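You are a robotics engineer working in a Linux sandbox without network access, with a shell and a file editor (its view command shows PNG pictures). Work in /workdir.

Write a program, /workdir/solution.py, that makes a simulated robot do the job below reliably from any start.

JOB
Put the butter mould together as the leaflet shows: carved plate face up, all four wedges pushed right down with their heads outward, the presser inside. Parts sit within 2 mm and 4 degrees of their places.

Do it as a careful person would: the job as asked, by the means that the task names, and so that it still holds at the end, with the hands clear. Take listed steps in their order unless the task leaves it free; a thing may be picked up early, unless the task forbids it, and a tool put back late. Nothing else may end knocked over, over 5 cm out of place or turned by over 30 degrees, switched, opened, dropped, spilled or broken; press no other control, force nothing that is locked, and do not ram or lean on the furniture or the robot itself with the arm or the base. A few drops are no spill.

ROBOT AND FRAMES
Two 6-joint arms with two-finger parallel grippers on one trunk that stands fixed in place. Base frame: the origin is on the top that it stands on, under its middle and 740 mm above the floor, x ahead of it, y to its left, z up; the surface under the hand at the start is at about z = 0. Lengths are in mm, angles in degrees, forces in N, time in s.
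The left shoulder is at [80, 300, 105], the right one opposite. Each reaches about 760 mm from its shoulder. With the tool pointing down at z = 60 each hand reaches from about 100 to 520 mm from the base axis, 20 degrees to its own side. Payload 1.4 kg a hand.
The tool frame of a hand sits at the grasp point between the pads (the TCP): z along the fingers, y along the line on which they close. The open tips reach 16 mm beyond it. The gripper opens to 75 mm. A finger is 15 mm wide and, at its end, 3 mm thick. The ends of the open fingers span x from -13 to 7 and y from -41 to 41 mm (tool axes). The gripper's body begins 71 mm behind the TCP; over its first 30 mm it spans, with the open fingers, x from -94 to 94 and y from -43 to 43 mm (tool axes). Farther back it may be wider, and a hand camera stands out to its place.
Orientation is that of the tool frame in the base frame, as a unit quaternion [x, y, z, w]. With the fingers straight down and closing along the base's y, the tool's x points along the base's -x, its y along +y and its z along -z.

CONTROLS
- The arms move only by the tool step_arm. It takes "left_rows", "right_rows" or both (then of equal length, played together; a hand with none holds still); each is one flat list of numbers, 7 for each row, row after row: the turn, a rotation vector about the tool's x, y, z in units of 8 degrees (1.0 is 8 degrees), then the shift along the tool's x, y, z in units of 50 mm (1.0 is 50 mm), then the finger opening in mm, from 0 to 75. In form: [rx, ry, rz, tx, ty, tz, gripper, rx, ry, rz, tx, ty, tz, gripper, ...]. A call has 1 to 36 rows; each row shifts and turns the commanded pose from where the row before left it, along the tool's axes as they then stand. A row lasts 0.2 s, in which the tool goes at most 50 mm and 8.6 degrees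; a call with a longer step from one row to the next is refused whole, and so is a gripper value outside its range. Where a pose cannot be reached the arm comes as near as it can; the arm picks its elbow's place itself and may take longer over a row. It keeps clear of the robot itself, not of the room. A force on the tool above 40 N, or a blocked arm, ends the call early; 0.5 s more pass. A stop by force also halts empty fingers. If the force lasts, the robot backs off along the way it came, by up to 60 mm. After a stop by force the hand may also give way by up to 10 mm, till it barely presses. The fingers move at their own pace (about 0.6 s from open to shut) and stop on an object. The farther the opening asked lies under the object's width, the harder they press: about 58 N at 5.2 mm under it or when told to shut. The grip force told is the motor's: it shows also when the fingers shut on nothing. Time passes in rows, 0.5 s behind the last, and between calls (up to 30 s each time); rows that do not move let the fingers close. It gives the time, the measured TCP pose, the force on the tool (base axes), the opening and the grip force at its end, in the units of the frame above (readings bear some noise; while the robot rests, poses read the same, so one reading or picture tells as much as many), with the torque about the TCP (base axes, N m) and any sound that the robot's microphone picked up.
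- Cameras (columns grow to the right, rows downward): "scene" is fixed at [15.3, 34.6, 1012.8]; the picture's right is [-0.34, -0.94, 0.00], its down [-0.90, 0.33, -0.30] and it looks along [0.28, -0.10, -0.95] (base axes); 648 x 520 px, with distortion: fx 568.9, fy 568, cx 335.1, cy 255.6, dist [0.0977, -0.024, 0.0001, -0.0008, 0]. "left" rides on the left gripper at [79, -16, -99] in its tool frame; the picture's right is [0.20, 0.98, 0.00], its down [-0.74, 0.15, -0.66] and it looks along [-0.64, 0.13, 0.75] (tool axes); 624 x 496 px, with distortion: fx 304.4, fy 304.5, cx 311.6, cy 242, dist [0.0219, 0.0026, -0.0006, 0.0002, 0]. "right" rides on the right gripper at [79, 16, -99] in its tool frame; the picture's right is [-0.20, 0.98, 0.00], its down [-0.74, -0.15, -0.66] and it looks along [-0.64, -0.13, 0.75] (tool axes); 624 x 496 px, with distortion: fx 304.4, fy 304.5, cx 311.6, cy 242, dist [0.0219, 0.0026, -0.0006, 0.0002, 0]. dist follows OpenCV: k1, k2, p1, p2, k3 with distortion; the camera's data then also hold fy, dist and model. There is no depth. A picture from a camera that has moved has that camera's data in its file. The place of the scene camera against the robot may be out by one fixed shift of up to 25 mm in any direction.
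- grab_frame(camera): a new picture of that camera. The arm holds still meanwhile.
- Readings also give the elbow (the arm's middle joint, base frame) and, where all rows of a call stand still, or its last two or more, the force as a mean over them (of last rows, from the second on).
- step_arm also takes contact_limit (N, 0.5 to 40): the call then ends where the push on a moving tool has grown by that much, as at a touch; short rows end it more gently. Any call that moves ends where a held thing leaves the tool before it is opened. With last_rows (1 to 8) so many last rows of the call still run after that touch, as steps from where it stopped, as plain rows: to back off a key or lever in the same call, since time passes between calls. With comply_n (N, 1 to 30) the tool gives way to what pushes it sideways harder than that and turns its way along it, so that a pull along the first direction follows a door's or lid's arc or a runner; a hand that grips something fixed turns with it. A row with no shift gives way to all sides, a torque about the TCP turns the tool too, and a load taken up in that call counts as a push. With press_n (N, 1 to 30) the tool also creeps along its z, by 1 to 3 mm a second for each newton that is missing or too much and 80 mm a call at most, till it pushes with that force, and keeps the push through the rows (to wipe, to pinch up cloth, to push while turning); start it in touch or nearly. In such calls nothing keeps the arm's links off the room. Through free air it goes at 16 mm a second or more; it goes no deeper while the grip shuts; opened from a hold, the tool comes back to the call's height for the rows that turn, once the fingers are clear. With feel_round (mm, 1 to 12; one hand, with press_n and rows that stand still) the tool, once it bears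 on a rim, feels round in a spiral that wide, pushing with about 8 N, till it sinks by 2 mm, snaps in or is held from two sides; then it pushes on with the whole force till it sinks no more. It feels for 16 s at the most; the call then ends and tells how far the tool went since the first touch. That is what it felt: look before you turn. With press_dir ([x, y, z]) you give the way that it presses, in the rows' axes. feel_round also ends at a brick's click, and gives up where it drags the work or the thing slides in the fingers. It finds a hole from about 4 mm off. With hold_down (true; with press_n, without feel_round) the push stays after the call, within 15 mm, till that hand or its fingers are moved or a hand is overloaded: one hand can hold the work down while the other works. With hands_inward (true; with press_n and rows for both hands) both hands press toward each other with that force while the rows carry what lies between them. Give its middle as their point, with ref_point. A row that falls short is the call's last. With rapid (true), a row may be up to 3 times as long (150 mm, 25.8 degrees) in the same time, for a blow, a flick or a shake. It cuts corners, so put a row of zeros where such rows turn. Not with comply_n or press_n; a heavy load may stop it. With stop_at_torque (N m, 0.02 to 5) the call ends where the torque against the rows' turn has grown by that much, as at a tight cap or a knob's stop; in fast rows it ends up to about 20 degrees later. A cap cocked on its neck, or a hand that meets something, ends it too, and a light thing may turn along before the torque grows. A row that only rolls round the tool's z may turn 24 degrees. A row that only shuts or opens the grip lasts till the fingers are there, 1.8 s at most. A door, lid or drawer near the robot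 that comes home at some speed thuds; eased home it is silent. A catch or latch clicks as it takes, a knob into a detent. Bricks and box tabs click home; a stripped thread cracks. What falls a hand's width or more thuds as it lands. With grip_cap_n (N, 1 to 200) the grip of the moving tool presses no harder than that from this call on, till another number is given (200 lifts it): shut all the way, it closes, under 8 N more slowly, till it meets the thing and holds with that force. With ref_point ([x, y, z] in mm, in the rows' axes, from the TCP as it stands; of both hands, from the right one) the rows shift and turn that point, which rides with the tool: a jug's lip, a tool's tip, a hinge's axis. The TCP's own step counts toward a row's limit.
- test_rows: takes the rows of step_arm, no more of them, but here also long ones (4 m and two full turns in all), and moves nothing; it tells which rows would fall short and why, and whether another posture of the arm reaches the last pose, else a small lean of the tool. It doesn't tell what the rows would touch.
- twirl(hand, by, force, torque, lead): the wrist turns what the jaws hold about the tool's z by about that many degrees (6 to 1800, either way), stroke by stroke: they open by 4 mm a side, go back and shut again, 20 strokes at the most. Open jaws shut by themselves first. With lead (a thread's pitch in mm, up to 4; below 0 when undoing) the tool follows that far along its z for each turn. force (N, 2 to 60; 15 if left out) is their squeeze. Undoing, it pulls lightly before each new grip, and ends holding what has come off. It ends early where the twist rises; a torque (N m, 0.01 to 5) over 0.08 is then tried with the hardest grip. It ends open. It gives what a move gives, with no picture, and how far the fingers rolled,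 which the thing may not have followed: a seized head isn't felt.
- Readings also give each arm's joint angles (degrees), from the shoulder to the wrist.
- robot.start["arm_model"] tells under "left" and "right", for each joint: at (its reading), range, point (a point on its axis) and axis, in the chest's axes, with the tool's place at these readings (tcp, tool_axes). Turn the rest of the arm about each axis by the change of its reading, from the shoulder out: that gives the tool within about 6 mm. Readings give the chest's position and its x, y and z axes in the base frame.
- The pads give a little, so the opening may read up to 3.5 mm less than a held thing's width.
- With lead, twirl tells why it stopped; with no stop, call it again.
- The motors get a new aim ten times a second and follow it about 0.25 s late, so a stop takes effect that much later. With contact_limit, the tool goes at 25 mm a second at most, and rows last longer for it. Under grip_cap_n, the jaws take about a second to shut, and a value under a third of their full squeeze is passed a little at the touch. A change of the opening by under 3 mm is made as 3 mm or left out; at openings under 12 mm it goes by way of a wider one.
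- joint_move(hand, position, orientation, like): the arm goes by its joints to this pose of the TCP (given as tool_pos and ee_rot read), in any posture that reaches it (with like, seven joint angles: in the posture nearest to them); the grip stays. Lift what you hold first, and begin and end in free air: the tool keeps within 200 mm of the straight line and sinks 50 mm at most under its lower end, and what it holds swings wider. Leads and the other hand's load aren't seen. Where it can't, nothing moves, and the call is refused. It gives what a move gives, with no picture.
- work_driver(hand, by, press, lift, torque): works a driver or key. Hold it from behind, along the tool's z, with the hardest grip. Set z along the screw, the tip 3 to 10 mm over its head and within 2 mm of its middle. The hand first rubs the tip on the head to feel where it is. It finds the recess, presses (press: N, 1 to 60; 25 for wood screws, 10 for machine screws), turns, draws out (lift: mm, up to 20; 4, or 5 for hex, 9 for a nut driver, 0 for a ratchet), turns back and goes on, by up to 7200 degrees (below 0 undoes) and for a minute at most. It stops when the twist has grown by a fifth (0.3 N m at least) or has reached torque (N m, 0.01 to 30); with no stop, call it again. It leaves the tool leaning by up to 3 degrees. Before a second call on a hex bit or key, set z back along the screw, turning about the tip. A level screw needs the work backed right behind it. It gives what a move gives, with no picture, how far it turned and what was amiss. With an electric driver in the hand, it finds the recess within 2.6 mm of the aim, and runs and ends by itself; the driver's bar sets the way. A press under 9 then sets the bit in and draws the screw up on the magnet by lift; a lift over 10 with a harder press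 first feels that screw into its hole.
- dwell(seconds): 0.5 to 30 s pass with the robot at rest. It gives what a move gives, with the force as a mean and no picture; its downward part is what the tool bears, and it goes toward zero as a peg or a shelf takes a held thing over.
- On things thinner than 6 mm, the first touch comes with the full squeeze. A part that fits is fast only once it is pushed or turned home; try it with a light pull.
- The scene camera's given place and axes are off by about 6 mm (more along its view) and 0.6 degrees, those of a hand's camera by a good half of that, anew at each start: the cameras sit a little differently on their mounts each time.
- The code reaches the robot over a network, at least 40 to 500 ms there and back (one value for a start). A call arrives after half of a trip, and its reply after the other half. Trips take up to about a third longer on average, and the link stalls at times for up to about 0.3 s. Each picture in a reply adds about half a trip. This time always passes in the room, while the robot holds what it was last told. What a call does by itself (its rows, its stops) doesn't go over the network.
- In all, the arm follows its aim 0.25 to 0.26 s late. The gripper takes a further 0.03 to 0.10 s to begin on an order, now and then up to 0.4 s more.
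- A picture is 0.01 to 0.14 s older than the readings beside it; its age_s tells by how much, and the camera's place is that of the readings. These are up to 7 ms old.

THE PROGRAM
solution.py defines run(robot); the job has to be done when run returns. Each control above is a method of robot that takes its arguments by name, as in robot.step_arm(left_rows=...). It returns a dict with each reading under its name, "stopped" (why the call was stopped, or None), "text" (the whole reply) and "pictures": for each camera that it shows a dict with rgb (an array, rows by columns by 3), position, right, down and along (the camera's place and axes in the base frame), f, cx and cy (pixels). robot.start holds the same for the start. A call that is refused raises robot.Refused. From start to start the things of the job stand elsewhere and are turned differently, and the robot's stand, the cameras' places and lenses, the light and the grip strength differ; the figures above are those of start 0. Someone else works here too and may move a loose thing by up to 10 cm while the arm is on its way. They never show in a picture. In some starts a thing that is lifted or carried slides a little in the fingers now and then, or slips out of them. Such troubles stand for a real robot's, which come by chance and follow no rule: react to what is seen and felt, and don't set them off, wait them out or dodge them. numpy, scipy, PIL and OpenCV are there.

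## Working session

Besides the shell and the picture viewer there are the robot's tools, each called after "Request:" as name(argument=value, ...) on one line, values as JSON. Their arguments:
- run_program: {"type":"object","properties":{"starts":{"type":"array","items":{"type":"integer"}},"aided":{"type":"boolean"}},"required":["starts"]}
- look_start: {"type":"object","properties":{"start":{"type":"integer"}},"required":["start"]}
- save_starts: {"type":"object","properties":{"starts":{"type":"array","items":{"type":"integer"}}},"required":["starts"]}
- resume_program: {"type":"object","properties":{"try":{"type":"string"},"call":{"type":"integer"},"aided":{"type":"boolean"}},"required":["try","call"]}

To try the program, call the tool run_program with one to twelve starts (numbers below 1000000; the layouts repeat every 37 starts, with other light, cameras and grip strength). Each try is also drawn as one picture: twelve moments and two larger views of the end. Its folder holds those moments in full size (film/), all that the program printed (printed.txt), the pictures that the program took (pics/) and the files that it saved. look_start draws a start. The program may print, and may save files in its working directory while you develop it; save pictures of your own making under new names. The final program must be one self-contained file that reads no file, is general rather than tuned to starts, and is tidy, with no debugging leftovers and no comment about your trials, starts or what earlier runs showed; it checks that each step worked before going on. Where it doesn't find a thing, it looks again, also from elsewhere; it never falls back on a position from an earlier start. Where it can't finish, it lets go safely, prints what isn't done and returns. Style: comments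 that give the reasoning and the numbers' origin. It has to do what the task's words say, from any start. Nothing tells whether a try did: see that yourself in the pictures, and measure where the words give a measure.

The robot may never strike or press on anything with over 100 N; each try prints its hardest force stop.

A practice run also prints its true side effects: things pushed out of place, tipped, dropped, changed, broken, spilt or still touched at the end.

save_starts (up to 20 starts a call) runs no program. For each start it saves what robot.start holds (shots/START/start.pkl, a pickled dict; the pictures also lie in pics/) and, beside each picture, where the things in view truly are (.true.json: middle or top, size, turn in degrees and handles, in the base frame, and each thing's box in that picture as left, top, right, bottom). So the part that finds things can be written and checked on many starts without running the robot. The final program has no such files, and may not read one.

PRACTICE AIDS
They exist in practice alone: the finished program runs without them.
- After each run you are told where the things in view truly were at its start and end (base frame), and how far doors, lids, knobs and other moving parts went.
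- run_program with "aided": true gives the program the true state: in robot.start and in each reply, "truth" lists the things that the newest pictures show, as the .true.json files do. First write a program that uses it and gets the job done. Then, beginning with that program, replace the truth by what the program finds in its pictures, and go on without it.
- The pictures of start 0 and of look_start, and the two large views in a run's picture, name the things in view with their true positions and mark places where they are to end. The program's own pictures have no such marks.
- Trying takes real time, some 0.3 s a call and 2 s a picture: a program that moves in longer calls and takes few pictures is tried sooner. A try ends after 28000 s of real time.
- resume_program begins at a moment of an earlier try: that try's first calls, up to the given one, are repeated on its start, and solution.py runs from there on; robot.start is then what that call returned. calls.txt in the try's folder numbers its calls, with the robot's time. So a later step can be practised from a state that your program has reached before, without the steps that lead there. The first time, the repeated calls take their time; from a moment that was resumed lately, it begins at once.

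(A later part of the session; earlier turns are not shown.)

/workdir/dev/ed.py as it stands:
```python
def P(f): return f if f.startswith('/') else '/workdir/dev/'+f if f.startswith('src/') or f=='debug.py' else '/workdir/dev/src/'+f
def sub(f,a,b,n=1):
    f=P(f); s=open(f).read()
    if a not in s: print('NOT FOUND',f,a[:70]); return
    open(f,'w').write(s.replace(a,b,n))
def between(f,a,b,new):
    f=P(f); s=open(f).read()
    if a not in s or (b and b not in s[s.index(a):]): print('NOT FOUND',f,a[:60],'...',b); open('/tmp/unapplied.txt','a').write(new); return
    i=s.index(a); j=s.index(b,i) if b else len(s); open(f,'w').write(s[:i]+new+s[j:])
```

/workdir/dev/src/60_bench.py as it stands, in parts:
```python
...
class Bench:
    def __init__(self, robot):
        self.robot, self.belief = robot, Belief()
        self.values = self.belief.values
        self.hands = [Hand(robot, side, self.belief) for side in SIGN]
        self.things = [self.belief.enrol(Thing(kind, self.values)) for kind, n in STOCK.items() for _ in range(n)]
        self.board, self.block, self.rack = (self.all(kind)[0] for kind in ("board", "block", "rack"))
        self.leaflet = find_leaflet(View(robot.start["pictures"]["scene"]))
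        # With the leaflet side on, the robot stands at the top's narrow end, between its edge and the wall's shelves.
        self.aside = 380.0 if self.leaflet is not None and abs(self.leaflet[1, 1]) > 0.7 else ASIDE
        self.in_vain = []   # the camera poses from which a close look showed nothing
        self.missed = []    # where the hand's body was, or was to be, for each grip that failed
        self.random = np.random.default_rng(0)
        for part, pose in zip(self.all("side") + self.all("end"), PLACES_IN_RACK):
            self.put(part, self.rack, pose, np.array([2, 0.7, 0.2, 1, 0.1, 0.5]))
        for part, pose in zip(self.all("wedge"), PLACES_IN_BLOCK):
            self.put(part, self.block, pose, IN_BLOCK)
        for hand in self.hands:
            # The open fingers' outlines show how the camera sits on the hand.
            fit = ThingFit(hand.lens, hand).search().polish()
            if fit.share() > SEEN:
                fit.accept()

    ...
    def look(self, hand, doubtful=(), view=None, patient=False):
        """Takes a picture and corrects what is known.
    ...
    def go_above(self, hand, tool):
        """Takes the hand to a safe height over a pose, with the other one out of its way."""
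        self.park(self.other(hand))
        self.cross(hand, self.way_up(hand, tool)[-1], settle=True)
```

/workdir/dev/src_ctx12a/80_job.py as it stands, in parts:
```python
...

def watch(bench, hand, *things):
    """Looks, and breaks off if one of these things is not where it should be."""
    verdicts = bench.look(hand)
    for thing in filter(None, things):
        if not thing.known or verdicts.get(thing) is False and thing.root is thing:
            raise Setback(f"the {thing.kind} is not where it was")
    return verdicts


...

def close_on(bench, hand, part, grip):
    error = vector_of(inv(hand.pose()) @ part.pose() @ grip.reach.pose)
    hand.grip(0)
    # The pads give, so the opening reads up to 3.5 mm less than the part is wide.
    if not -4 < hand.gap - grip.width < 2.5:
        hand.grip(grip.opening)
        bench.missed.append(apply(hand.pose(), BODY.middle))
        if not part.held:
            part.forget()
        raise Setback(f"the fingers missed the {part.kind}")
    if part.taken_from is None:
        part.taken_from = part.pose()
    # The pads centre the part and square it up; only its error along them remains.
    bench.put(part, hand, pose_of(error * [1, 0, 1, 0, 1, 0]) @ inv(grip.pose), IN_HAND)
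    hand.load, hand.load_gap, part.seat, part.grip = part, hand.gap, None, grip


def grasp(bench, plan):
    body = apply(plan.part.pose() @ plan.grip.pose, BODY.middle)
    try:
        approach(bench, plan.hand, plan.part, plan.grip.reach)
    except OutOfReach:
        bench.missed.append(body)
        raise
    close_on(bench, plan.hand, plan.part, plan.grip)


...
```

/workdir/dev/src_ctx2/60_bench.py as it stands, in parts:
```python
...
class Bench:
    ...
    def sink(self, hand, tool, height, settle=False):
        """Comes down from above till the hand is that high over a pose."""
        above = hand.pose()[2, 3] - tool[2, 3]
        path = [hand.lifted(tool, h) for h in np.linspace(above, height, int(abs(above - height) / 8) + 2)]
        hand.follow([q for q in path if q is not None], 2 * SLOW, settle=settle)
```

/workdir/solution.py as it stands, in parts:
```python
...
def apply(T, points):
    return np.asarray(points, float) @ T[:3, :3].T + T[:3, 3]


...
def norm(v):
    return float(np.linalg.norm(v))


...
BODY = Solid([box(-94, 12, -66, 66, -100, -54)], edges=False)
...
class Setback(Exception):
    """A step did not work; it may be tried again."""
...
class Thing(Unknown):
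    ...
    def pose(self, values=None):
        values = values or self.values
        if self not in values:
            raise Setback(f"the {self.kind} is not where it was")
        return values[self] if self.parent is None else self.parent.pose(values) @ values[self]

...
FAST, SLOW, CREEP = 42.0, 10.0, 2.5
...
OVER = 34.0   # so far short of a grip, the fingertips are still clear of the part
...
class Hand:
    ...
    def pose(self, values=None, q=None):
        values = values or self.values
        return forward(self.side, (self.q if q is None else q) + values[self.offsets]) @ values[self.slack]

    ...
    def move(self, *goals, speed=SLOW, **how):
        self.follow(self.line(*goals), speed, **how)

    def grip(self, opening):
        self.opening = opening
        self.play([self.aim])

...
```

View /workdir/v/m.jpg

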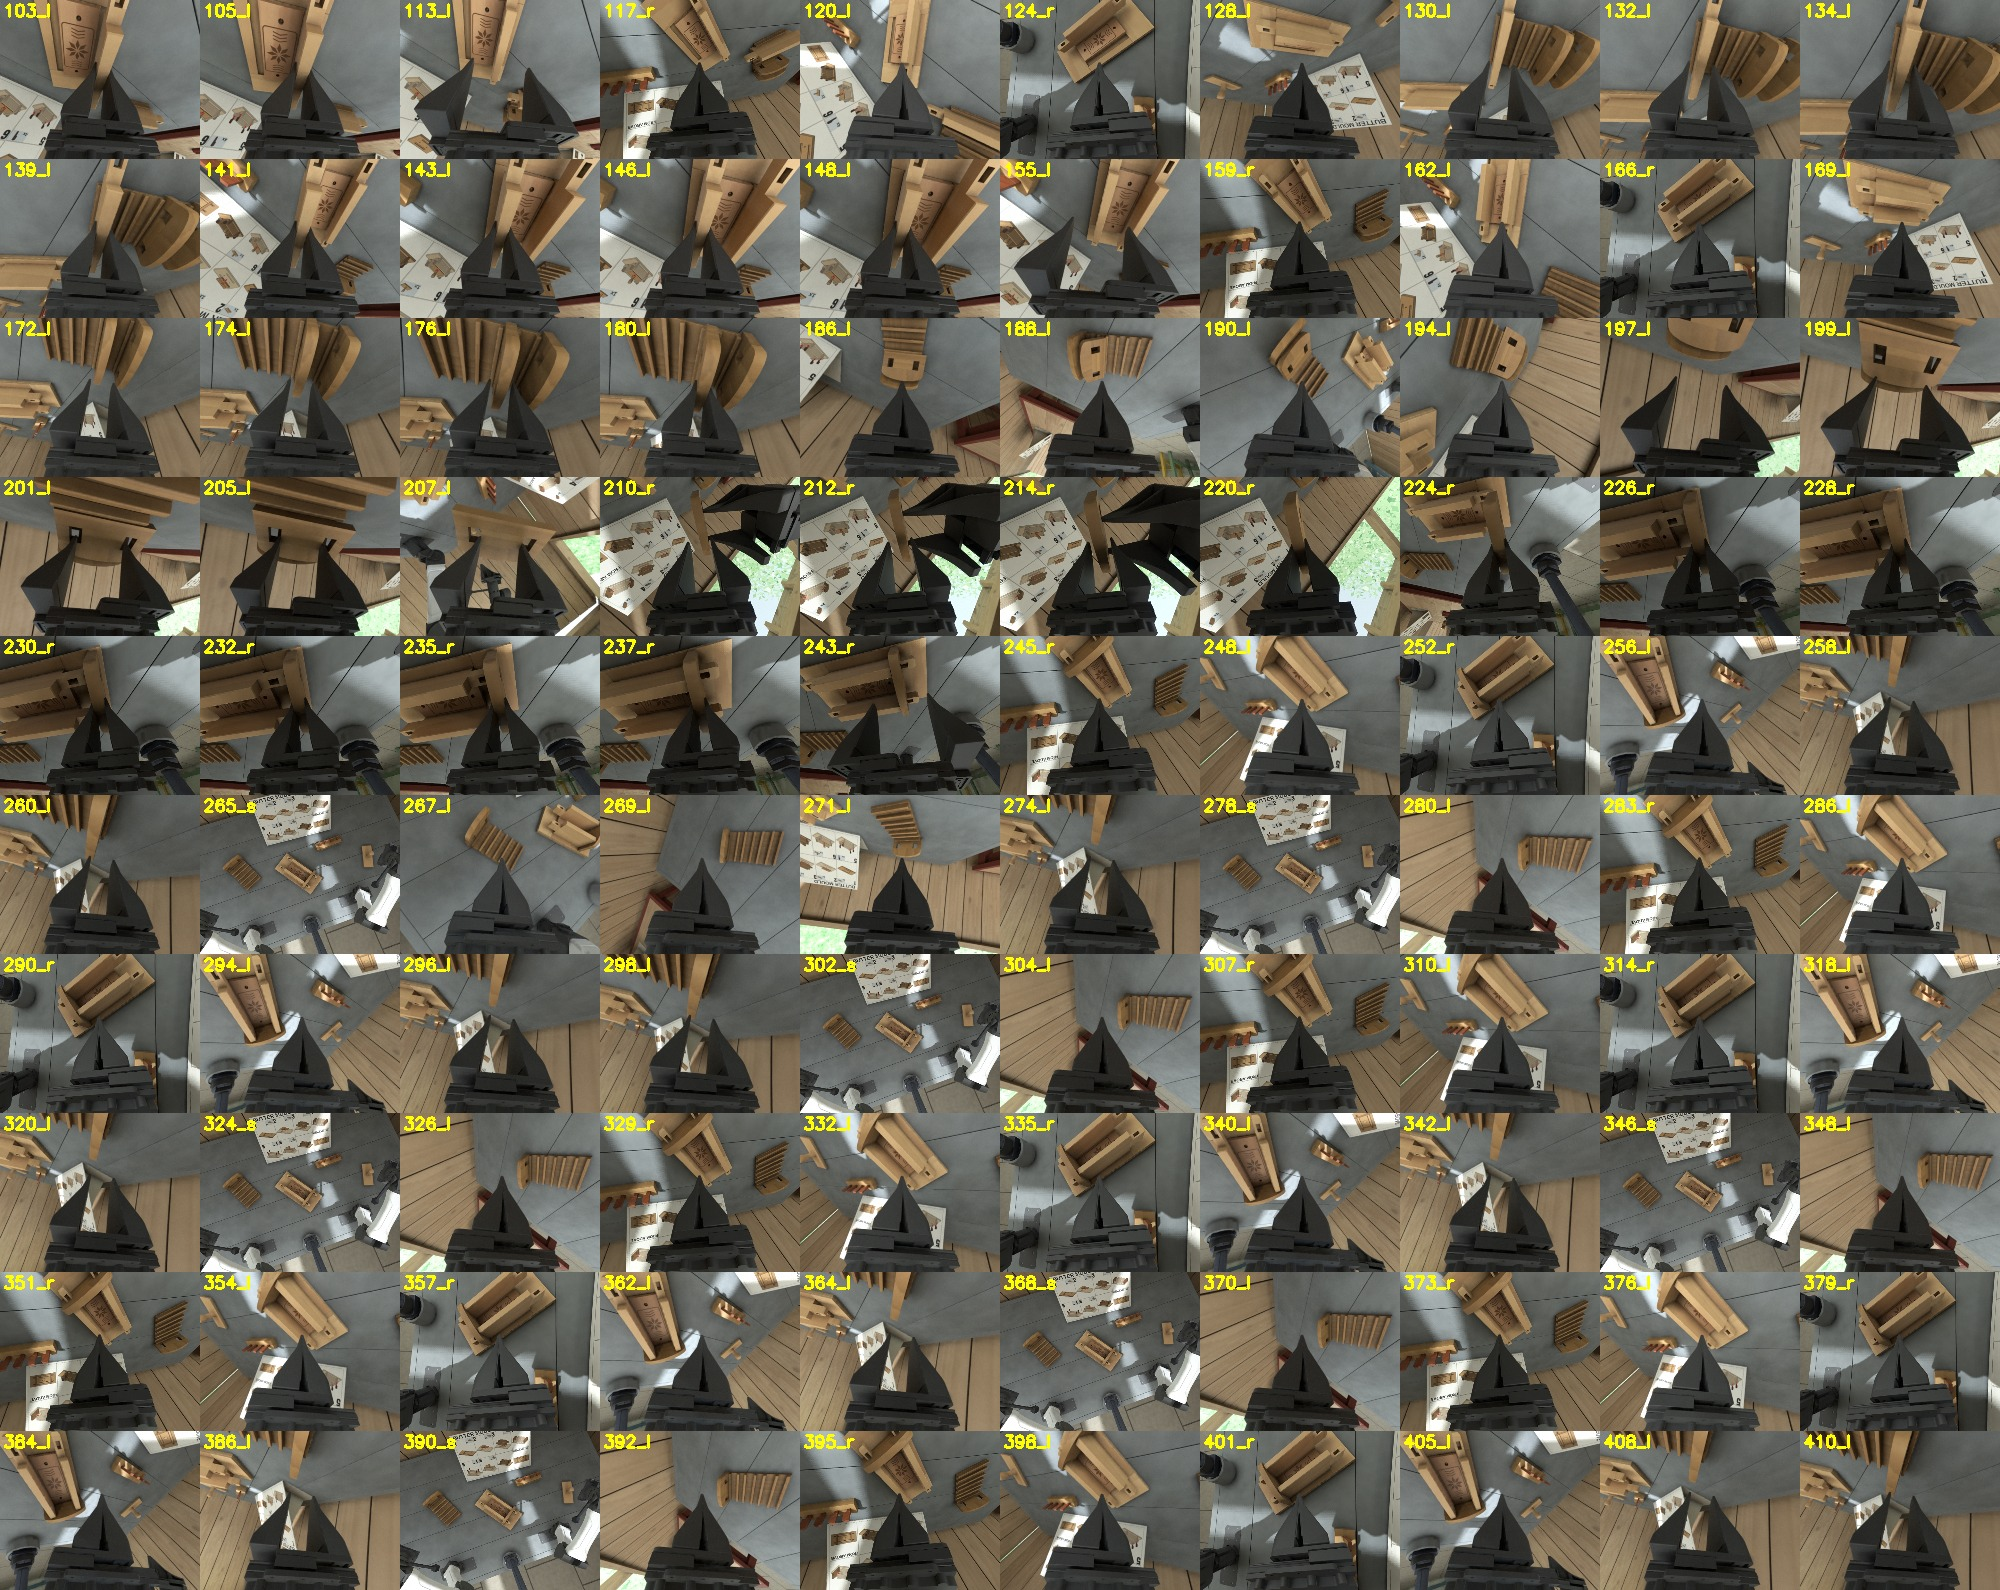

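View /workdir/runs/042_start3058/film.png

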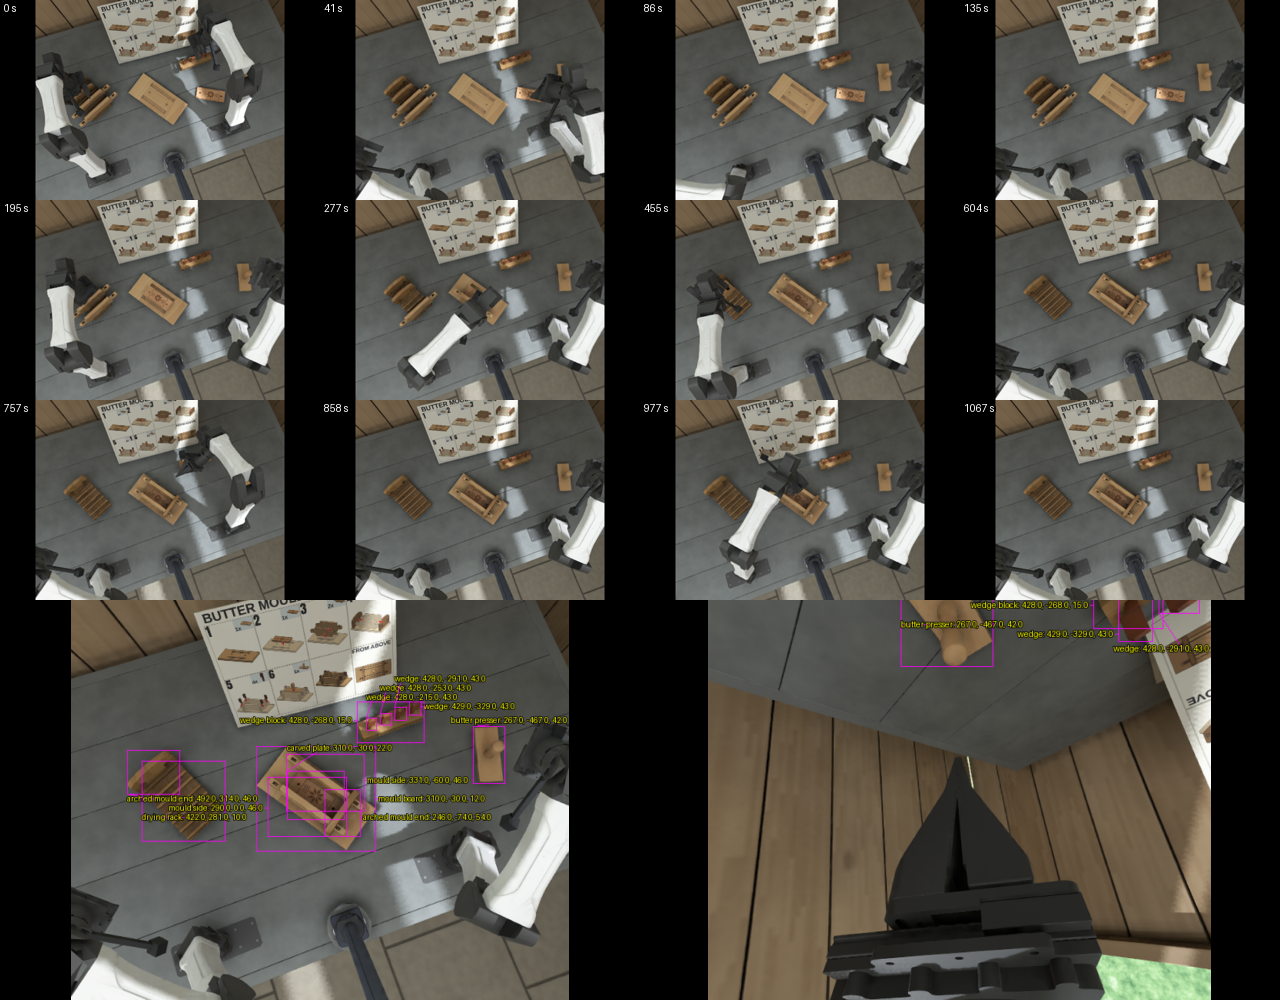

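```bash
cd /workdir; cat > /tmp/e2.py <<'EOF'
import sys; sys.path.insert(0,'/workdir/dev')
from ed import *
between('80_job.py','def watch(bench, hand, *things):','def close_on(','''def watch(bench, hand, *things, patient=False):
    """Looks and, unless patient, breaks off if one of these things is not where it should be."""
    verdicts = bench.look(hand, patient=patient)
    for thing in filter(None, things):
        if not thing.known or verdicts.get(thing) is False and thing.root is thing and not patient:
            raise Setback(f"the {thing.kind} is not where it was")
    return verdicts


def approach(bench, hand, part, grip):
    """Brings the hand down to a pose on a part, looking on the way."""
    planned, hand.opening = part.pose(), grip.opening
    body = apply(planned @ grip.pose, BODY.middle)
    # A part that was lost on this same way, and then found where it had been, merely shows badly from here.
    patient = any(norm(body - other) < 20 for other in bench.lost_sight)
    try:
        bench.go_above(hand, planned @ grip.pose)
        # First the fingertips are still over the part, then they are round it.
        for height in (OVER, 5):
            watch(bench, hand, part, patient=patient)
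            if norm((part.pose() - planned)[:3, 3]) > 25:
                raise Setback(f"the {part.kind} has been moved")
            hand.sink(part.pose() @ grip.pose, height, settle=height == 5)
        watch(bench, hand, part, patient=patient)
        hand.move(part.pose() @ grip.pose, speed=CREEP, shaking=True)
    except Setback as reason:
        (bench.missed if patient or isinstance(reason, OutOfReach) else bench.lost_sight).append(body)
        raise


''')
sub('80_job.py','''    body = apply(plan.part.pose() @ plan.grip.pose, BODY.middle)
    try:
        approach(bench, plan.hand, plan.part, plan.grip.reach)
    except OutOfReach:
        bench.missed.append(body)
        raise
    close_on''','''    approach(bench, plan.hand, plan.part, plan.grip.reach)
    close_on''')
sub('60_bench.py','''        self.in_vain = []   # the camera poses from which a close look showed nothing
        self.missed = []    # where the hand's body was, or was to be, for each grip that failed
''','''        self.in_vain = []     # the camera poses from which a close look showed nothing
        self.missed = []      # where the hand's body was, or was to be, for each grip that failed
        self.lost_sight = []  # the same for each grip that was broken off on the way
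''')
EOF
python3 /tmp/e2.py; awk 'length>120' dev/src/*.py; python3 dev/build.py; python3 -c "import solution"; diff dev/solution_042.py solution.py; grep -n "= watch\|watch(.*)\.\|watch(.*)\[" solution.py; python3 -m pyflakes solution.py 2>&1 | head; cp solution.py dev/solution_043.py
```

```text
1187,1188c1187,1189
<         self.in_vain = []   # the camera poses from which a close look showed nothing
<         self.missed = []    # where the hand's body was, or was to be, for each grip that failed
---
>         self.in_vain = []     # the camera poses from which a close look showed nothing
>         self.missed = []      # where the hand's body was, or was to be, for each grip that failed
>         self.lost_sight = []  # the same for each grip that was broken off on the way
2052,2054c2053,2055
< def watch(bench, hand, *things):
<     """Looks, and breaks off if one of these things is not where it should be."""
<     verdicts = bench.look(hand)
---
> def watch(bench, hand, *things, patient=False):
>     """Looks and, unless patient, breaks off if one of these things is not where it should be."""
>     verdicts = bench.look(hand, patient=patient)
2056c2057
<         if not thing.known or verdicts.get(thing) is False and thing.root is thing:
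---
>         if not thing.known or verdicts.get(thing) is False and thing.root is thing and not patient:
2063,2073c2064,2080
<     planned = part.pose()
<     hand.opening = grip.opening
<     bench.go_above(hand, planned @ grip.pose)
<     # First the fingertips are still over the part, then they are round it.
<     for height in (OVER, 5):
<         watch(bench, hand, part)
<         if norm((part.pose() - planned)[:3, 3]) > 25:
<             raise Setback(f"the {part.kind} has been moved")
<         hand.sink(part.pose() @ grip.pose, height, settle=height == 5)
<     watch(bench, hand, part)
<     hand.move(part.pose() @ grip.pose, speed=CREEP, shaking=True)
---
>     planned, hand.opening = part.pose(), grip.opening
>     body = apply(planned @ grip.pose, BODY.middle)
>     # A part that was lost on this same way, and then found where it had been, merely shows badly from here.
>     patient = any(norm(body - other) < 20 for other in bench.lost_sight)
>     try:
>         bench.go_above(hand, planned @ grip.pose)
>         # First the fingertips are still over the part, then they are round it.
>         for height in (OVER, 5):
>             watch(bench, hand, part, patient=patient)
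>             if norm((part.pose() - planned)[:3, 3]) > 25:
>                 raise Setback(f"the {part.kind} has been moved")
>             hand.sink(part.pose() @ grip.pose, height, settle=height == 5)
>         watch(bench, hand, part, patient=patient)
>         hand.move(part.pose() @ grip.pose, speed=CREEP, shaking=True)
>     except Setback as reason:
>         (bench.missed if patient or isinstance(reason, OutOfReach) else bench.lost_sight).append(body)
>         raise
2094,2099c2101
<     body = apply(plan.part.pose() @ plan.grip.pose, BODY.middle)
<     try:
<         approach(bench, plan.hand, plan.part, plan.grip.reach)
<     except OutOfReach:
<         bench.missed.append(body)
<         raise
---
>     approach(bench, plan.hand, plan.part, plan.grip.reach)
python3.13: No module named pyflakes
```

Request:
run_program(starts=[3058,3061,3064,3067,3070,3073,3076,3079,3082,3085,3088,3091])

```text
start 3058: the program ran to its end; ended at 921 s after 429 calls; force stops 0; side effects: none; picture: runs/043_start3058/film.png
truly, at the start (base frame, mm): mould board middle [310.0, -30.0, 12.0], turned 34.0 degrees; carved plate middle [242.0, -280.0, 6.0], turned -119.0 degrees; mould side middle [350.0, 247.0, 43.0], turned -65.0 degrees; arched mould end middle [444.0, 292.0, 46.0], turned 25.0 degrees; wedge middle [428.0, -215.0, 43.0], turned -89.0 degrees; wedge middle [428.0, -253.0, 43.0], turned -89.0 degrees; mould side middle [397.0, 269.0, 43.0], turned -65.0 degrees; arched mould end middle [491.0, 314.0, 46.0], turned 25.0 degrees; wedge middle [428.0, -291.0, 43.0], turned -89.0 degrees; wedge middle [429.0, -329.0, 43.0], turned -89.0 degrees; butter presser middle [267.0, -467.0, 42.0], turned -18.0 degrees; wedge block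 middle [428.0, -268.0, 15.0], turned -89.0 degrees; drying rack middle [421.0, 281.0, 10.0], turned 25.0 degrees; butter mould leaflet middle [627.0, -121.0, 133.0], turned -94.0 degrees
truly, at the end (base frame, mm): mould board middle [310.0, -30.0, 12.0], turned 34.0 degrees; mould side middle [330.0, -61.0, 46.0], turned -146.0 degrees; arched mould end middle [245.0, -73.0, 54.0], turned 34.0 degrees; wedge middle [211.0, -53.0, 57.0], turned -146.0 degrees; wedge middle [252.0, -114.0, 57.0], turned -146.0 degrees; mould side middle [289.0, 0.0, 46.0], turned 34.0 degrees; arched mould end middle [373.0, 14.0, 54.0], turned 34.0 degrees; wedge middle [368.0, 54.0, 57.0], turned 34.0 degrees; wedge middle [409.0, -7.0, 57.0], turned 33.0 degrees; butter presser middle [310.0, -30.0, 69.0], turned 34.0 degrees; drying rack middle [421.0, 280.0, 10.0], turned 25.0 degrees; wedge block middle [428.0, -268.0, 15.0], turned -89.0 degrees

start 3061: the program ran to its end; ended at 885 s after 452 calls; force stops 0; side effects: none; picture: runs/043_start3061/film.png
truly, at the start (base frame, mm): mould board middle [269.0, -55.0, 12.0], turned -156.0 degrees; carved plate middle [380.0, -288.0, 6.0], turned -159.0 degrees; mould side middle [316.0, 261.0, 43.0], turned -93.0 degrees; arched mould end middle [420.0, 256.0, 46.0], turned -3.0 degrees; wedge middle [512.0, -224.0, 43.0], turned -92.0 degrees; wedge middle [511.0, -262.0, 43.0], turned -92.0 degrees; mould side middle [368.0, 259.0, 43.0], turned -93.0 degrees; arched mould end middle [472.0, 253.0, 46.0], turned -3.0 degrees; wedge middle [510.0, -300.0, 43.0], turned -92.0 degrees; wedge middle [509.0, -338.0, 43.0], turned -92.0 degrees; butter presser middle [380.0, -471.0, 42.0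], turned 138.0 degrees; drying rack middle [394.0, 257.0, 10.0], turned -3.0 degrees; wedge block middle [511.0, -277.0, 15.0], turned -92.0 degrees; butter mould leaflet middle [676.0, -13.0, 133.0], turned -86.0 degrees
truly, at the end (base frame, mm): mould board middle [269.0, -55.0, 12.0], turned -156.0 degrees; mould side middle [254.0, -22.0, 46.0], turned -156.0 degrees; arched mould end middle [339.0, -23.0, 54.0], turned 24.0 degrees; wedge middle [197.0, -127.0, 57.0], turned -156.0 degrees; wedge middle [167.0, -61.0, 57.0], turned -156.0 degrees; mould side middle [284.0, -88.0, 46.0], turned 24.0 degrees; arched mould end middle [198.0, -87.0, 54.0], turned 24.0 degrees; wedge middle [340.0, 18.0, 57.0], turned 25.0 degrees; wedge middle [370.0, -49.0, 57.0], turned 24.0 degrees; butter presser middle [269.0, -55.0, 69.0], turned -156.0 degrees; drying rack middle [394.0, 257.0, 10.0], turned -3.0 degrees; wedge block middle [509.0, -278.0, 15.0], turned -92.0 degrees

start 3064: the program ran to its end; ended at 1209 s after 528 calls; force stops 0; side effects: none; picture: runs/043_start3064/film.png
truly, at the start (base frame, mm): mould board middle [468.0, 22.0, 12.0], turned -89.0 degrees; carved plate middle [210.0, -89.0, 6.0], turned 42.0 degrees; mould side middle [354.0, 314.0, 43.0], turned -104.0 degrees; arched mould end middle [455.0, 288.0, 46.0], turned -14.0 degrees; wedge middle [414.0, -197.0, 43.0], turned -75.0 degrees; wedge middle [424.0, -234.0, 43.0], turned -75.0 degrees; mould side middle [405.0, 301.0, 43.0], turned -104.0 degrees; arched mould end middle [506.0, 275.0, 46.0], turned -14.0 degrees; wedge middle [433.0, -271.0, 43.0], turned -75.0 degrees; wedge middle [443.0, -307.0, 43.0], turned -75.0 degrees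; butter presser middle [227.0, -395.0, 42.0], turned 141.0 degrees; drying rack middle [430.0, 295.0, 10.0], turned -14.0 degrees; wedge block middle [428.0, -249.0, 15.0], turned -75.0 degrees; butter mould leaflet middle [690.0, -1.0, 133.0], turned -92.0 degrees
truly, at the end (base frame, mm): mould board middle [468.0, 22.0, 12.0], turned -89.0 degrees; mould side middle [431.0, 21.0, 46.0], turned 91.0 degrees; arched mould end middle [469.0, -56.0, 54.0], turned -89.0 degrees; wedge middle [507.0, -72.0, 57.0], turned -89.0 degrees; wedge middle [433.0, -74.0, 57.0], turned -89.0 degrees; mould side middle [505.0, 23.0, 46.0], turned 91.0 degrees; arched mould end middle [467.0, 99.0, 54.0], turned -89.0 degrees; wedge middle [504.0, 118.0, 57.0], turned 91.0 degrees; wedge middle [430.0, 116.0, 57.0], turned 91.0 degrees; butter presser middle [469.0, 23.0, 69.0], turned -89.0 degrees; wedge block middle [426.0, -247.0, 15.0], turned -76.0 degrees; drying rack middle [430.0, 295.0, 10.0], turned -14.0 degrees

start 3067: the program ran to its end; ended at 956 s after 464 calls; force stops 0; side effects: none; picture: runs/043_start3067/film.png
truly, at the start (base frame, mm): mould board middle [290.0, -20.0, 12.0], turned -31.0 degrees; carved plate middle [187.0, -263.0, 6.0], turned -124.0 degrees; mould side middle [295.0, 248.0, 43.0], turned -111.0 degrees; arched mould end middle [392.0, 212.0, 46.0], turned -21.0 degrees; wedge middle [375.0, -256.0, 43.0], turned -79.0 degrees; wedge middle [382.0, -293.0, 43.0], turned -79.0 degrees; mould side middle [343.0, 230.0, 43.0], turned -111.0 degrees; arched mould end middle [441.0, 194.0, 46.0], turned -21.0 degrees; wedge middle [389.0, -331.0, 43.0], turned -79.0 degrees; wedge middle [396.0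, -368.0, 43.0], turned -79.0 degrees; butter presser middle [279.0, -527.0, 42.0], turned -31.0 degrees; wedge block middle [385.0, -309.0, 15.0], turned -79.0 degrees; drying rack middle [368.0, 221.0, 10.0], turned -21.0 degrees; butter mould leaflet middle [581.0, -134.0, 133.0], turned -84.0 degrees
truly, at the end (base frame, mm): mould board middle [290.0, -20.0, 12.0], turned -31.0 degrees; mould side middle [309.0, 10.0, 46.0], turned 149.0 degrees; arched mould end middle [356.0, -61.0, 54.0], turned -32.0 degrees; wedge middle [190.0, -3.0, 57.0], turned 149.0 degrees; wedge middle [352.0, -101.0, 57.0], turned -32.0 degrees; mould side middle [271.0, -52.0, 46.0], turned 149.0 degrees; arched mould end middle [224.0, 20.0, 54.0], turned 149.0 degrees; wedge middle [390.0, -38.0, 57.0], turned -31.0 degrees; wedge middle [228.0, 59.0, 57.0], turned 149.0 degrees; butter presser middle [289.0, -21.0, 69.0], turned 149.0 degrees; wedge block middle [384.0, -304.0, 15.0], turned -80.0 degrees; drying rack middle [367.0, 221.0, 10.0], turned -21.0 degrees

start 3070: the program ran to its end; ended at 1148 s after 480 calls; force stops 0; side effects: none; picture: runs/043_start3070/film.png
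truly, at the start (base frame, mm): mould board middle [259.0, 147.0, 12.0], turned 24.0 degrees; carved plate middle [264.0, -90.0, 6.0], turned 50.0 degrees; mould side middle [231.0, 421.0, 43.0], turned -126.0 degrees; arched mould end middle [315.0, 359.0, 46.0], turned -36.0 degrees; wedge middle [409.0, -61.0, 43.0], turned -77.0 degrees; wedge middle [417.0, -99.0, 43.0], turned -77.0 degrees; mould side middle [273.0, 390.0, 43.0], turned -126.0 degrees; arched mould end middle [357.0, 329.0, 46.0], turned -36.0 degrees; wedge middle [425.0, -136.0, 43.0], turned -77.0 degrees; wedge middle [434.0, -173.0, 43.0], turned -77.0 degrees; butter presser middle [284.0, -310.0, 42.0], turned -24.0 degrees; drying rack middle [294.0, 375.0, 10.0], turned -36.0 degrees; wedge block middle [421.0, -114.0, 15.0], turned -77.0 degrees; butter mould leaflet middle [608.0, 44.0, 133.0], turned -89.0 degrees
truly, at the end (base frame, mm): mould board middle [259.0, 147.0, 12.0], turned 24.0 degrees; mould side middle [274.0, 113.0, 46.0], turned -155.0 degrees; arched mould end middle [188.0, 114.0, 54.0], turned -156.0 degrees; wedge middle [330.0, 219.0, 57.0], turned 25.0 degrees; wedge middle [360.0, 153.0, 57.0], turned 25.0 degrees; mould side middle [243.0, 180.0, 46.0], turned -156.0 degrees; arched mould end middle [329.0, 179.0, 54.0], turned -155.0 degrees; wedge middle [157.0, 141.0, 57.0], turned -156.0 degrees; wedge middle [187.0, 73.0, 57.0], turned -155.0 degrees; butter presser middle [259.0, 147.0, 69.0], turned 24.0 degrees; drying rack middle [294.0, 375.0, 10.0], turned -36.0 degrees

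start 3073: the program ran to its end; ended at 1041 s after 453 calls; force stops 0; side effects: none; picture: runs/043_start3073/film.png
truly, at the start (base frame, mm): mould board middle [294.0, 173.0, 12.0], turned 78.0 degrees; carved plate middle [320.0, -100.0, 6.0], turned -93.0 degrees; mould side middle [171.0, 472.0, 43.0], turned -99.0 degrees; arched mould end middle [274.0, 456.0, 46.0], turned -9.0 degrees; wedge middle [433.0, -57.0, 43.0], turned -82.0 degrees; wedge middle [438.0, -95.0, 43.0], turned -82.0 degrees; mould side middle [223.0, 464.0, 43.0], turned -99.0 degrees; arched mould end middle [325.0, 448.0, 46.0], turned -9.0 degrees; wedge middle [443.0, -132.0, 43.0], turned -82.0 degrees; wedge middle [448.0, -170.0, 43.0], turned -82.0 degrees; butter presser middle [255.0, -327.0, 42.0], turned -121.0 degrees; drying rack middle [248.0, 460.0, 10.0], turned -9.0 degrees; wedge block middle [440.0, -110.0, 15.0], turned -82.0 degrees
truly, at the end (base frame, mm): mould board middle [294.0, 173.0, 12.0], turned 78.0 degrees; mould side middle [258.0, 181.0, 46.0], turned 78.0 degrees; arched mould end middle [310.0, 250.0, 54.0], turned -102.0 degrees; wedge middle [278.0, 274.0, 57.0], turned 78.0 degrees; wedge middle [349.0, 259.0, 57.0], turned 78.0 degrees; mould side middle [330.0, 166.0, 46.0], turned -102.0 degrees; arched mould end middle [279.0, 97.0, 54.0], turned -102.0 degrees; wedge middle [239.0, 88.0, 57.0], turned -102.0 degrees; wedge middle [311.0, 73.0, 57.0], turned -102.0 degrees; butter presser middle [294.0, 175.0, 69.0], turned -102.0 degrees; drying rack middle [248.0, 460.0, 10.0], turned -9.0 degrees; wedge block middle [440.0, -110.0, 15.0], turned -82.0 degrees

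start 3076: the program ran to its end; ended at 799 s after 397 calls; force stops 0; side effects: none; picture: runs/043_start3076/film.png
truly, at the start (base frame, mm): mould board middle [247.0, 363.0, 12.0], turned -98.0 degrees; carved plate middle [389.0, 123.0, 6.0], turned -123.0 degrees; mould side middle [163.0, 680.0, 43.0], turned -101.0 degrees; arched mould end middle [265.0, 660.0, 46.0], turned -11.0 degrees; wedge middle [502.0, 149.0, 43.0], turned -65.0 degrees; wedge middle [518.0, 115.0, 43.0], turned -65.0 degrees; mould side middle [214.0, 670.0, 43.0], turned -101.0 degrees; arched mould end middle [316.0, 651.0, 46.0], turned -11.0 degrees; wedge middle [534.0, 80.0, 43.0], turned -65.0 degrees; wedge middle [550.0, 45.0, 43.0], turned -65.0 degrees; butter presser middle [327.0, -60.0, 42.0], turned 31.0 degrees; butter mould leaflet middle [610.0, 429.0, 133.0], turned -83.0 degrees; wedge block middle [525.0, 100.0, 15.0], turned -65.0 degrees; drying rack middle [240.0, 665.0, 10.0], turned -11.0 degrees
truly, at the end (base frame, mm): mould board middle [247.0, 363.0, 12.0], turned -98.0 degrees; mould side middle [283.0, 358.0, 46.0], turned -98.0 degrees; arched mould end middle [236.0, 285.0, 54.0], turned -98.0 degrees; wedge middle [198.0, 273.0, 57.0], turned -98.0 degrees; wedge middle [271.0, 264.0, 57.0], turned -98.0 degrees; mould side middle [211.0, 368.0, 46.0], turned -98.0 degrees; arched mould end middle [258.0, 440.0, 54.0], turned -98.0 degrees; wedge middle [224.0, 462.0, 57.0], turned 82.0 degrees; wedge middle [296.0, 452.0, 57.0], turned 82.0 degrees; butter presser middle [248.0, 362.0, 69.0], turned 82.0 degrees; drying rack middle [240.0, 665.0, 10.0], turned -11.0 degrees; butter mould leaflet middle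 [610.0, 429.0, 133.0], turned -83.0 degrees

start 3079: the program ran to its end; ended at 1155 s after 491 calls; force stops 0; side effects: none; picture: runs/043_start3079/film.png
truly, at the start (base frame, mm): mould board middle [415.0, 50.0, 12.0], turned -114.0 degrees; carved plate middle [215.0, -141.0, 6.0], turned -65.0 degrees; mould side middle [369.0, 402.0, 43.0], turned -121.0 degrees; arched mould end middle [458.0, 349.0, 46.0], turned -31.0 degrees; wedge middle [413.0, -172.0, 43.0], turned -71.0 degrees; wedge middle [425.0, -208.0, 43.0], turned -71.0 degrees; mould side middle [413.0, 376.0, 43.0], turned -121.0 degrees; arched mould end middle [503.0, 323.0, 46.0], turned -31.0 degrees; wedge middle [437.0, -244.0, 43.0], turned -71.0 degrees; wedge middle [449.0, -280.0, 43.0], turned -71.0 degrees; butter presser middle [325.0, -423.0, 42.0], turned -121.0 degrees; wedge block middle [430.0, -223.0, 15.0], turned -71.0 degrees; drying rack middle [436.0, 363.0, 10.0], turned -31.0 degrees; butter mould leaflet middle [668.0, -14.0, 133.0], turned -88.0 degrees
truly, at the end (base frame, mm): mould board middle [415.0, 50.0, 12.0], turned -114.0 degrees; mould side middle [449.0, 36.0, 46.0], turned -114.0 degrees; arched mould end middle [447.0, 121.0, 54.0], turned -114.0 degrees; wedge middle [410.0, -51.0, 57.0], turned -114.0 degrees; wedge middle [343.0, -22.0, 57.0], turned -114.0 degrees; mould side middle [382.0, 65.0, 46.0], turned 66.0 degrees; arched mould end middle [384.0, -21.0, 54.0], turned -114.0 degrees; wedge middle [488.0, 122.0, 57.0], turned 66.0 degrees; wedge middle [420.0, 152.0, 57.0], turned 66.0 degrees; butter presser middle [415.0, 50.0, 69.0], turned -114.0 degrees; drying rack middle [436.0, 363.0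, 10.0], turned -31.0 degrees; wedge block middle [430.0, -224.0, 15.0], turned -71.0 degrees

start 3082: the program ran to its end; ended at 1035 s after 485 calls; force stops 0; side effects: none; picture: runs/043_start3082/film.png
truly, at the start (base frame, mm): mould board middle [282.0, 167.0, 12.0], turned -4.0 degrees; carved plate middle [225.0, -64.0, 6.0], turned -124.0 degrees; mould side middle [221.0, 381.0, 43.0], turned -80.0 degrees; arched mould end middle [323.0, 400.0, 46.0], turned 10.0 degrees; wedge middle [419.0, -101.0, 43.0], turned -88.0 degrees; wedge middle [420.0, -138.0, 43.0], turned -88.0 degrees; mould side middle [272.0, 391.0, 43.0], turned -80.0 degrees; arched mould end middle [374.0, 409.0, 46.0], turned 10.0 degrees; wedge middle [422.0, -176.0, 43.0], turned -88.0 degrees; wedge middle [424.0, -214.0, 43.0], turned -88.0 degrees; butter presser middle [252.0, -345.0, 42.0], turned -177.0 degrees; drying rack middle [297.0, 395.0, 10.0], turned 10.0 degrees; wedge block middle [421.0, -154.0, 15.0], turned -88.0 degrees; butter mould leaflet middle [584.0, 26.0, 133.0], turned -91.0 degrees
truly, at the end (base frame, mm): mould board middle [282.0, 167.0, 12.0], turned -4.0 degrees; mould side middle [284.0, 204.0, 46.0], turned 176.0 degrees; arched mould end middle [204.0, 173.0, 54.0], turned 176.0 degrees; wedge middle [184.0, 138.0, 57.0], turned 176.0 degrees; wedge middle [379.0, 197.0, 57.0], turned -4.0 degrees; mould side middle [279.0, 131.0, 46.0], turned 176.0 degrees; arched mould end middle [359.0, 162.0, 54.0], turned 176.0 degrees; wedge middle [189.0, 211.0, 57.0], turned 176.0 degrees; wedge middle [374.0, 124.0, 57.0], turned -4.0 degrees; butter presser middle [281.0, 168.0, 69.0], turned 176.0 degrees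; drying rack middle [297.0, 395.0, 10.0], turned 10.0 degrees; wedge block middle [422.0, -151.0, 15.0], turned -88.0 degrees

start 3085: the program ran to its end; ended at 1007 s after 510 calls; force stops 0; side effects: none; picture: runs/043_start3085/film.png
truly, at the start (base frame, mm): mould board middle [362.0, -19.0, 12.0], turned -22.0 degrees; carved plate middle [219.0, -227.0, 6.0], turned 25.0 degrees; mould side middle [241.0, 326.0, 43.0], turned -118.0 degrees; arched mould end middle [333.0, 277.0, 46.0], turned -28.0 degrees; wedge middle [507.0, -280.0, 43.0], turned -79.0 degrees; wedge middle [514.0, -317.0, 43.0], turned -79.0 degrees; mould side middle [287.0, 301.0, 43.0], turned -118.0 degrees; arched mould end middle [379.0, 252.0, 46.0], turned -28.0 degrees; wedge middle [522.0, -354.0, 43.0], turned -79.0 degrees; wedge middle [529.0, -392.0, 43.0], turned -79.0 degrees; butter presser middle [352.0, -441.0, 42.0], turned -154.0 degrees; drying rack middle [310.0, 289.0, 10.0], turned -28.0 degrees; wedge block middle [517.0, -332.0, 15.0], turned -79.0 degrees; butter mould leaflet middle [663.0, 30.0, 133.0], turned -88.0 degrees
truly, at the end (base frame, mm): mould board middle [362.0, -19.0, 12.0], turned -22.0 degrees; mould side middle [347.0, -53.0, 46.0], turned 158.0 degrees; arched mould end middle [290.0, 11.0, 54.0], turned 158.0 degrees; wedge middle [259.0, -17.0, 57.0], turned 158.0 degrees; wedge middle [288.0, 52.0, 57.0], turned 157.0 degrees; mould side middle [375.0, 15.0, 46.0], turned 157.0 degrees; arched mould end middle [432.0, -49.0, 54.0], turned -23.0 degrees; wedge middle [435.0, -89.0, 57.0], turned -23.0 degrees; wedge middle [463.0, -22.0, 57.0], turned -22.0 degrees; butter presser middle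 [361.0, -19.0, 69.0], turned -23.0 degrees; drying rack middle [310.0, 289.0, 10.0], turned -28.0 degrees; wedge block middle [517.0, -334.0, 15.0], turned -80.0 degrees

start 3088: the program ran to its end; ended at 1054 s after 463 calls; force stops 0; side effects: none; picture: runs/043_start3088/film.png
truly, at the start (base frame, mm): mould board middle [305.0, 200.0, 12.0], turned -27.0 degrees; carved plate middle [299.0, -36.0, 6.0], turned -89.0 degrees; mould side middle [332.0, 448.0, 43.0], turned -58.0 degrees; arched mould end middle [420.0, 503.0, 46.0], turned 32.0 degrees; wedge middle [422.0, -88.0, 43.0], turned -64.0 degrees; wedge middle [439.0, -122.0, 43.0], turned -64.0 degrees; mould side middle [376.0, 475.0, 43.0], turned -58.0 degrees; arched mould end middle [464.0, 530.0, 46.0], turned 32.0 degrees; wedge middle [455.0, -156.0, 43.0], turned -64.0 degrees; wedge middle [471.0, -190.0, 43.0], turned -64.0 degrees; butter presser middle [304.0, -333.0, 42.0], turned 115.0 degrees; wedge block middle [445.0, -136.0, 15.0], turned -64.0 degrees; drying rack middle [398.0, 489.0, 10.0], turned 32.0 degrees; butter mould leaflet middle [634.0, 75.0, 133.0], turned -86.0 degrees
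truly, at the end (base frame, mm): mould board middle [305.0, 200.0, 12.0], turned -27.0 degrees; mould side middle [289.0, 167.0, 46.0], turned 153.0 degrees; arched mould end middle [235.0, 235.0, 54.0], turned -27.0 degrees; wedge middle [373.0, 125.0, 57.0], turned -27.0 degrees; wedge middle [406.0, 191.0, 57.0], turned -26.0 degrees; mould side middle [321.0, 233.0, 46.0], turned -27.0 degrees; arched mould end middle [375.0, 166.0, 54.0], turned 153.0 degrees; wedge middle [204.0, 210.0, 57.0], turned 154.0 degrees; wedge middle [237.0, 276.0, 57.0], turned 153.0 degrees; butter presser middle [306.0, 201.0, 69.0], turned 153.0 degrees; drying rack middle [398.0, 489.0, 10.0], turned 32.0 degrees; wedge block middle [445.0, -134.0, 15.0], turned -65.0 degrees

start 3091: the program ran to its end; ended at 886 s after 462 calls; force stops 0; side effects: none; picture: runs/043_start3091/film.png
truly, at the start (base frame, mm): mould board middle [361.0, 124.0, 12.0], turned -1.0 degrees; carved plate middle [258.0, -43.0, 6.0], turned -95.0 degrees; mould side middle [214.0, 498.0, 43.0], turned -114.0 degrees; arched mould end middle [309.0, 456.0, 46.0], turned -24.0 degrees; wedge middle [417.0, -57.0, 43.0], turned -91.0 degrees; wedge middle [417.0, -95.0, 43.0], turned -91.0 degrees; mould side middle [262.0, 477.0, 43.0], turned -114.0 degrees; arched mould end middle [357.0, 434.0, 46.0], turned -24.0 degrees; wedge middle [416.0, -133.0, 43.0], turned -91.0 degrees; wedge middle [416.0, -171.0, 43.0], turned -91.0 degrees; butter presser middle [257.0, -299.0, 42.0], turned 52.0 degrees; drying rack middle [286.0, 466.0, 10.0], turned -24.0 degrees; wedge block middle [417.0, -111.0, 15.0], turned -91.0 degrees
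truly, at the end (base frame, mm): mould board middle [361.0, 124.0, 12.0], turned -1.0 degrees; mould side middle [362.0, 160.0, 46.0], turned 179.0 degrees; arched mould end middle [438.0, 121.0, 54.0], turned -1.0 degrees; wedge middle [457.0, 158.0, 57.0], turned -1.0 degrees; wedge middle [455.0, 84.0, 57.0], turned -1.0 degrees; mould side middle [360.0, 87.0, 46.0], turned 179.0 degrees; arched mould end middle [283.0, 125.0, 54.0], turned 179.0 degrees; wedge middle [267.0, 163.0, 57.0], turned 179.0 degrees; wedge middle [265.0, 89.0, 57.0], turned 179.0 degrees; butter presser middle [361.0, 125.0, 69.0], turned 179.0 degrees; drying rack middle [286.0, 466.0, 10.0], turned -24.0 degrees; wedge block middle [418.0, -109.0, 15.0], turned -92.0 degrees
```

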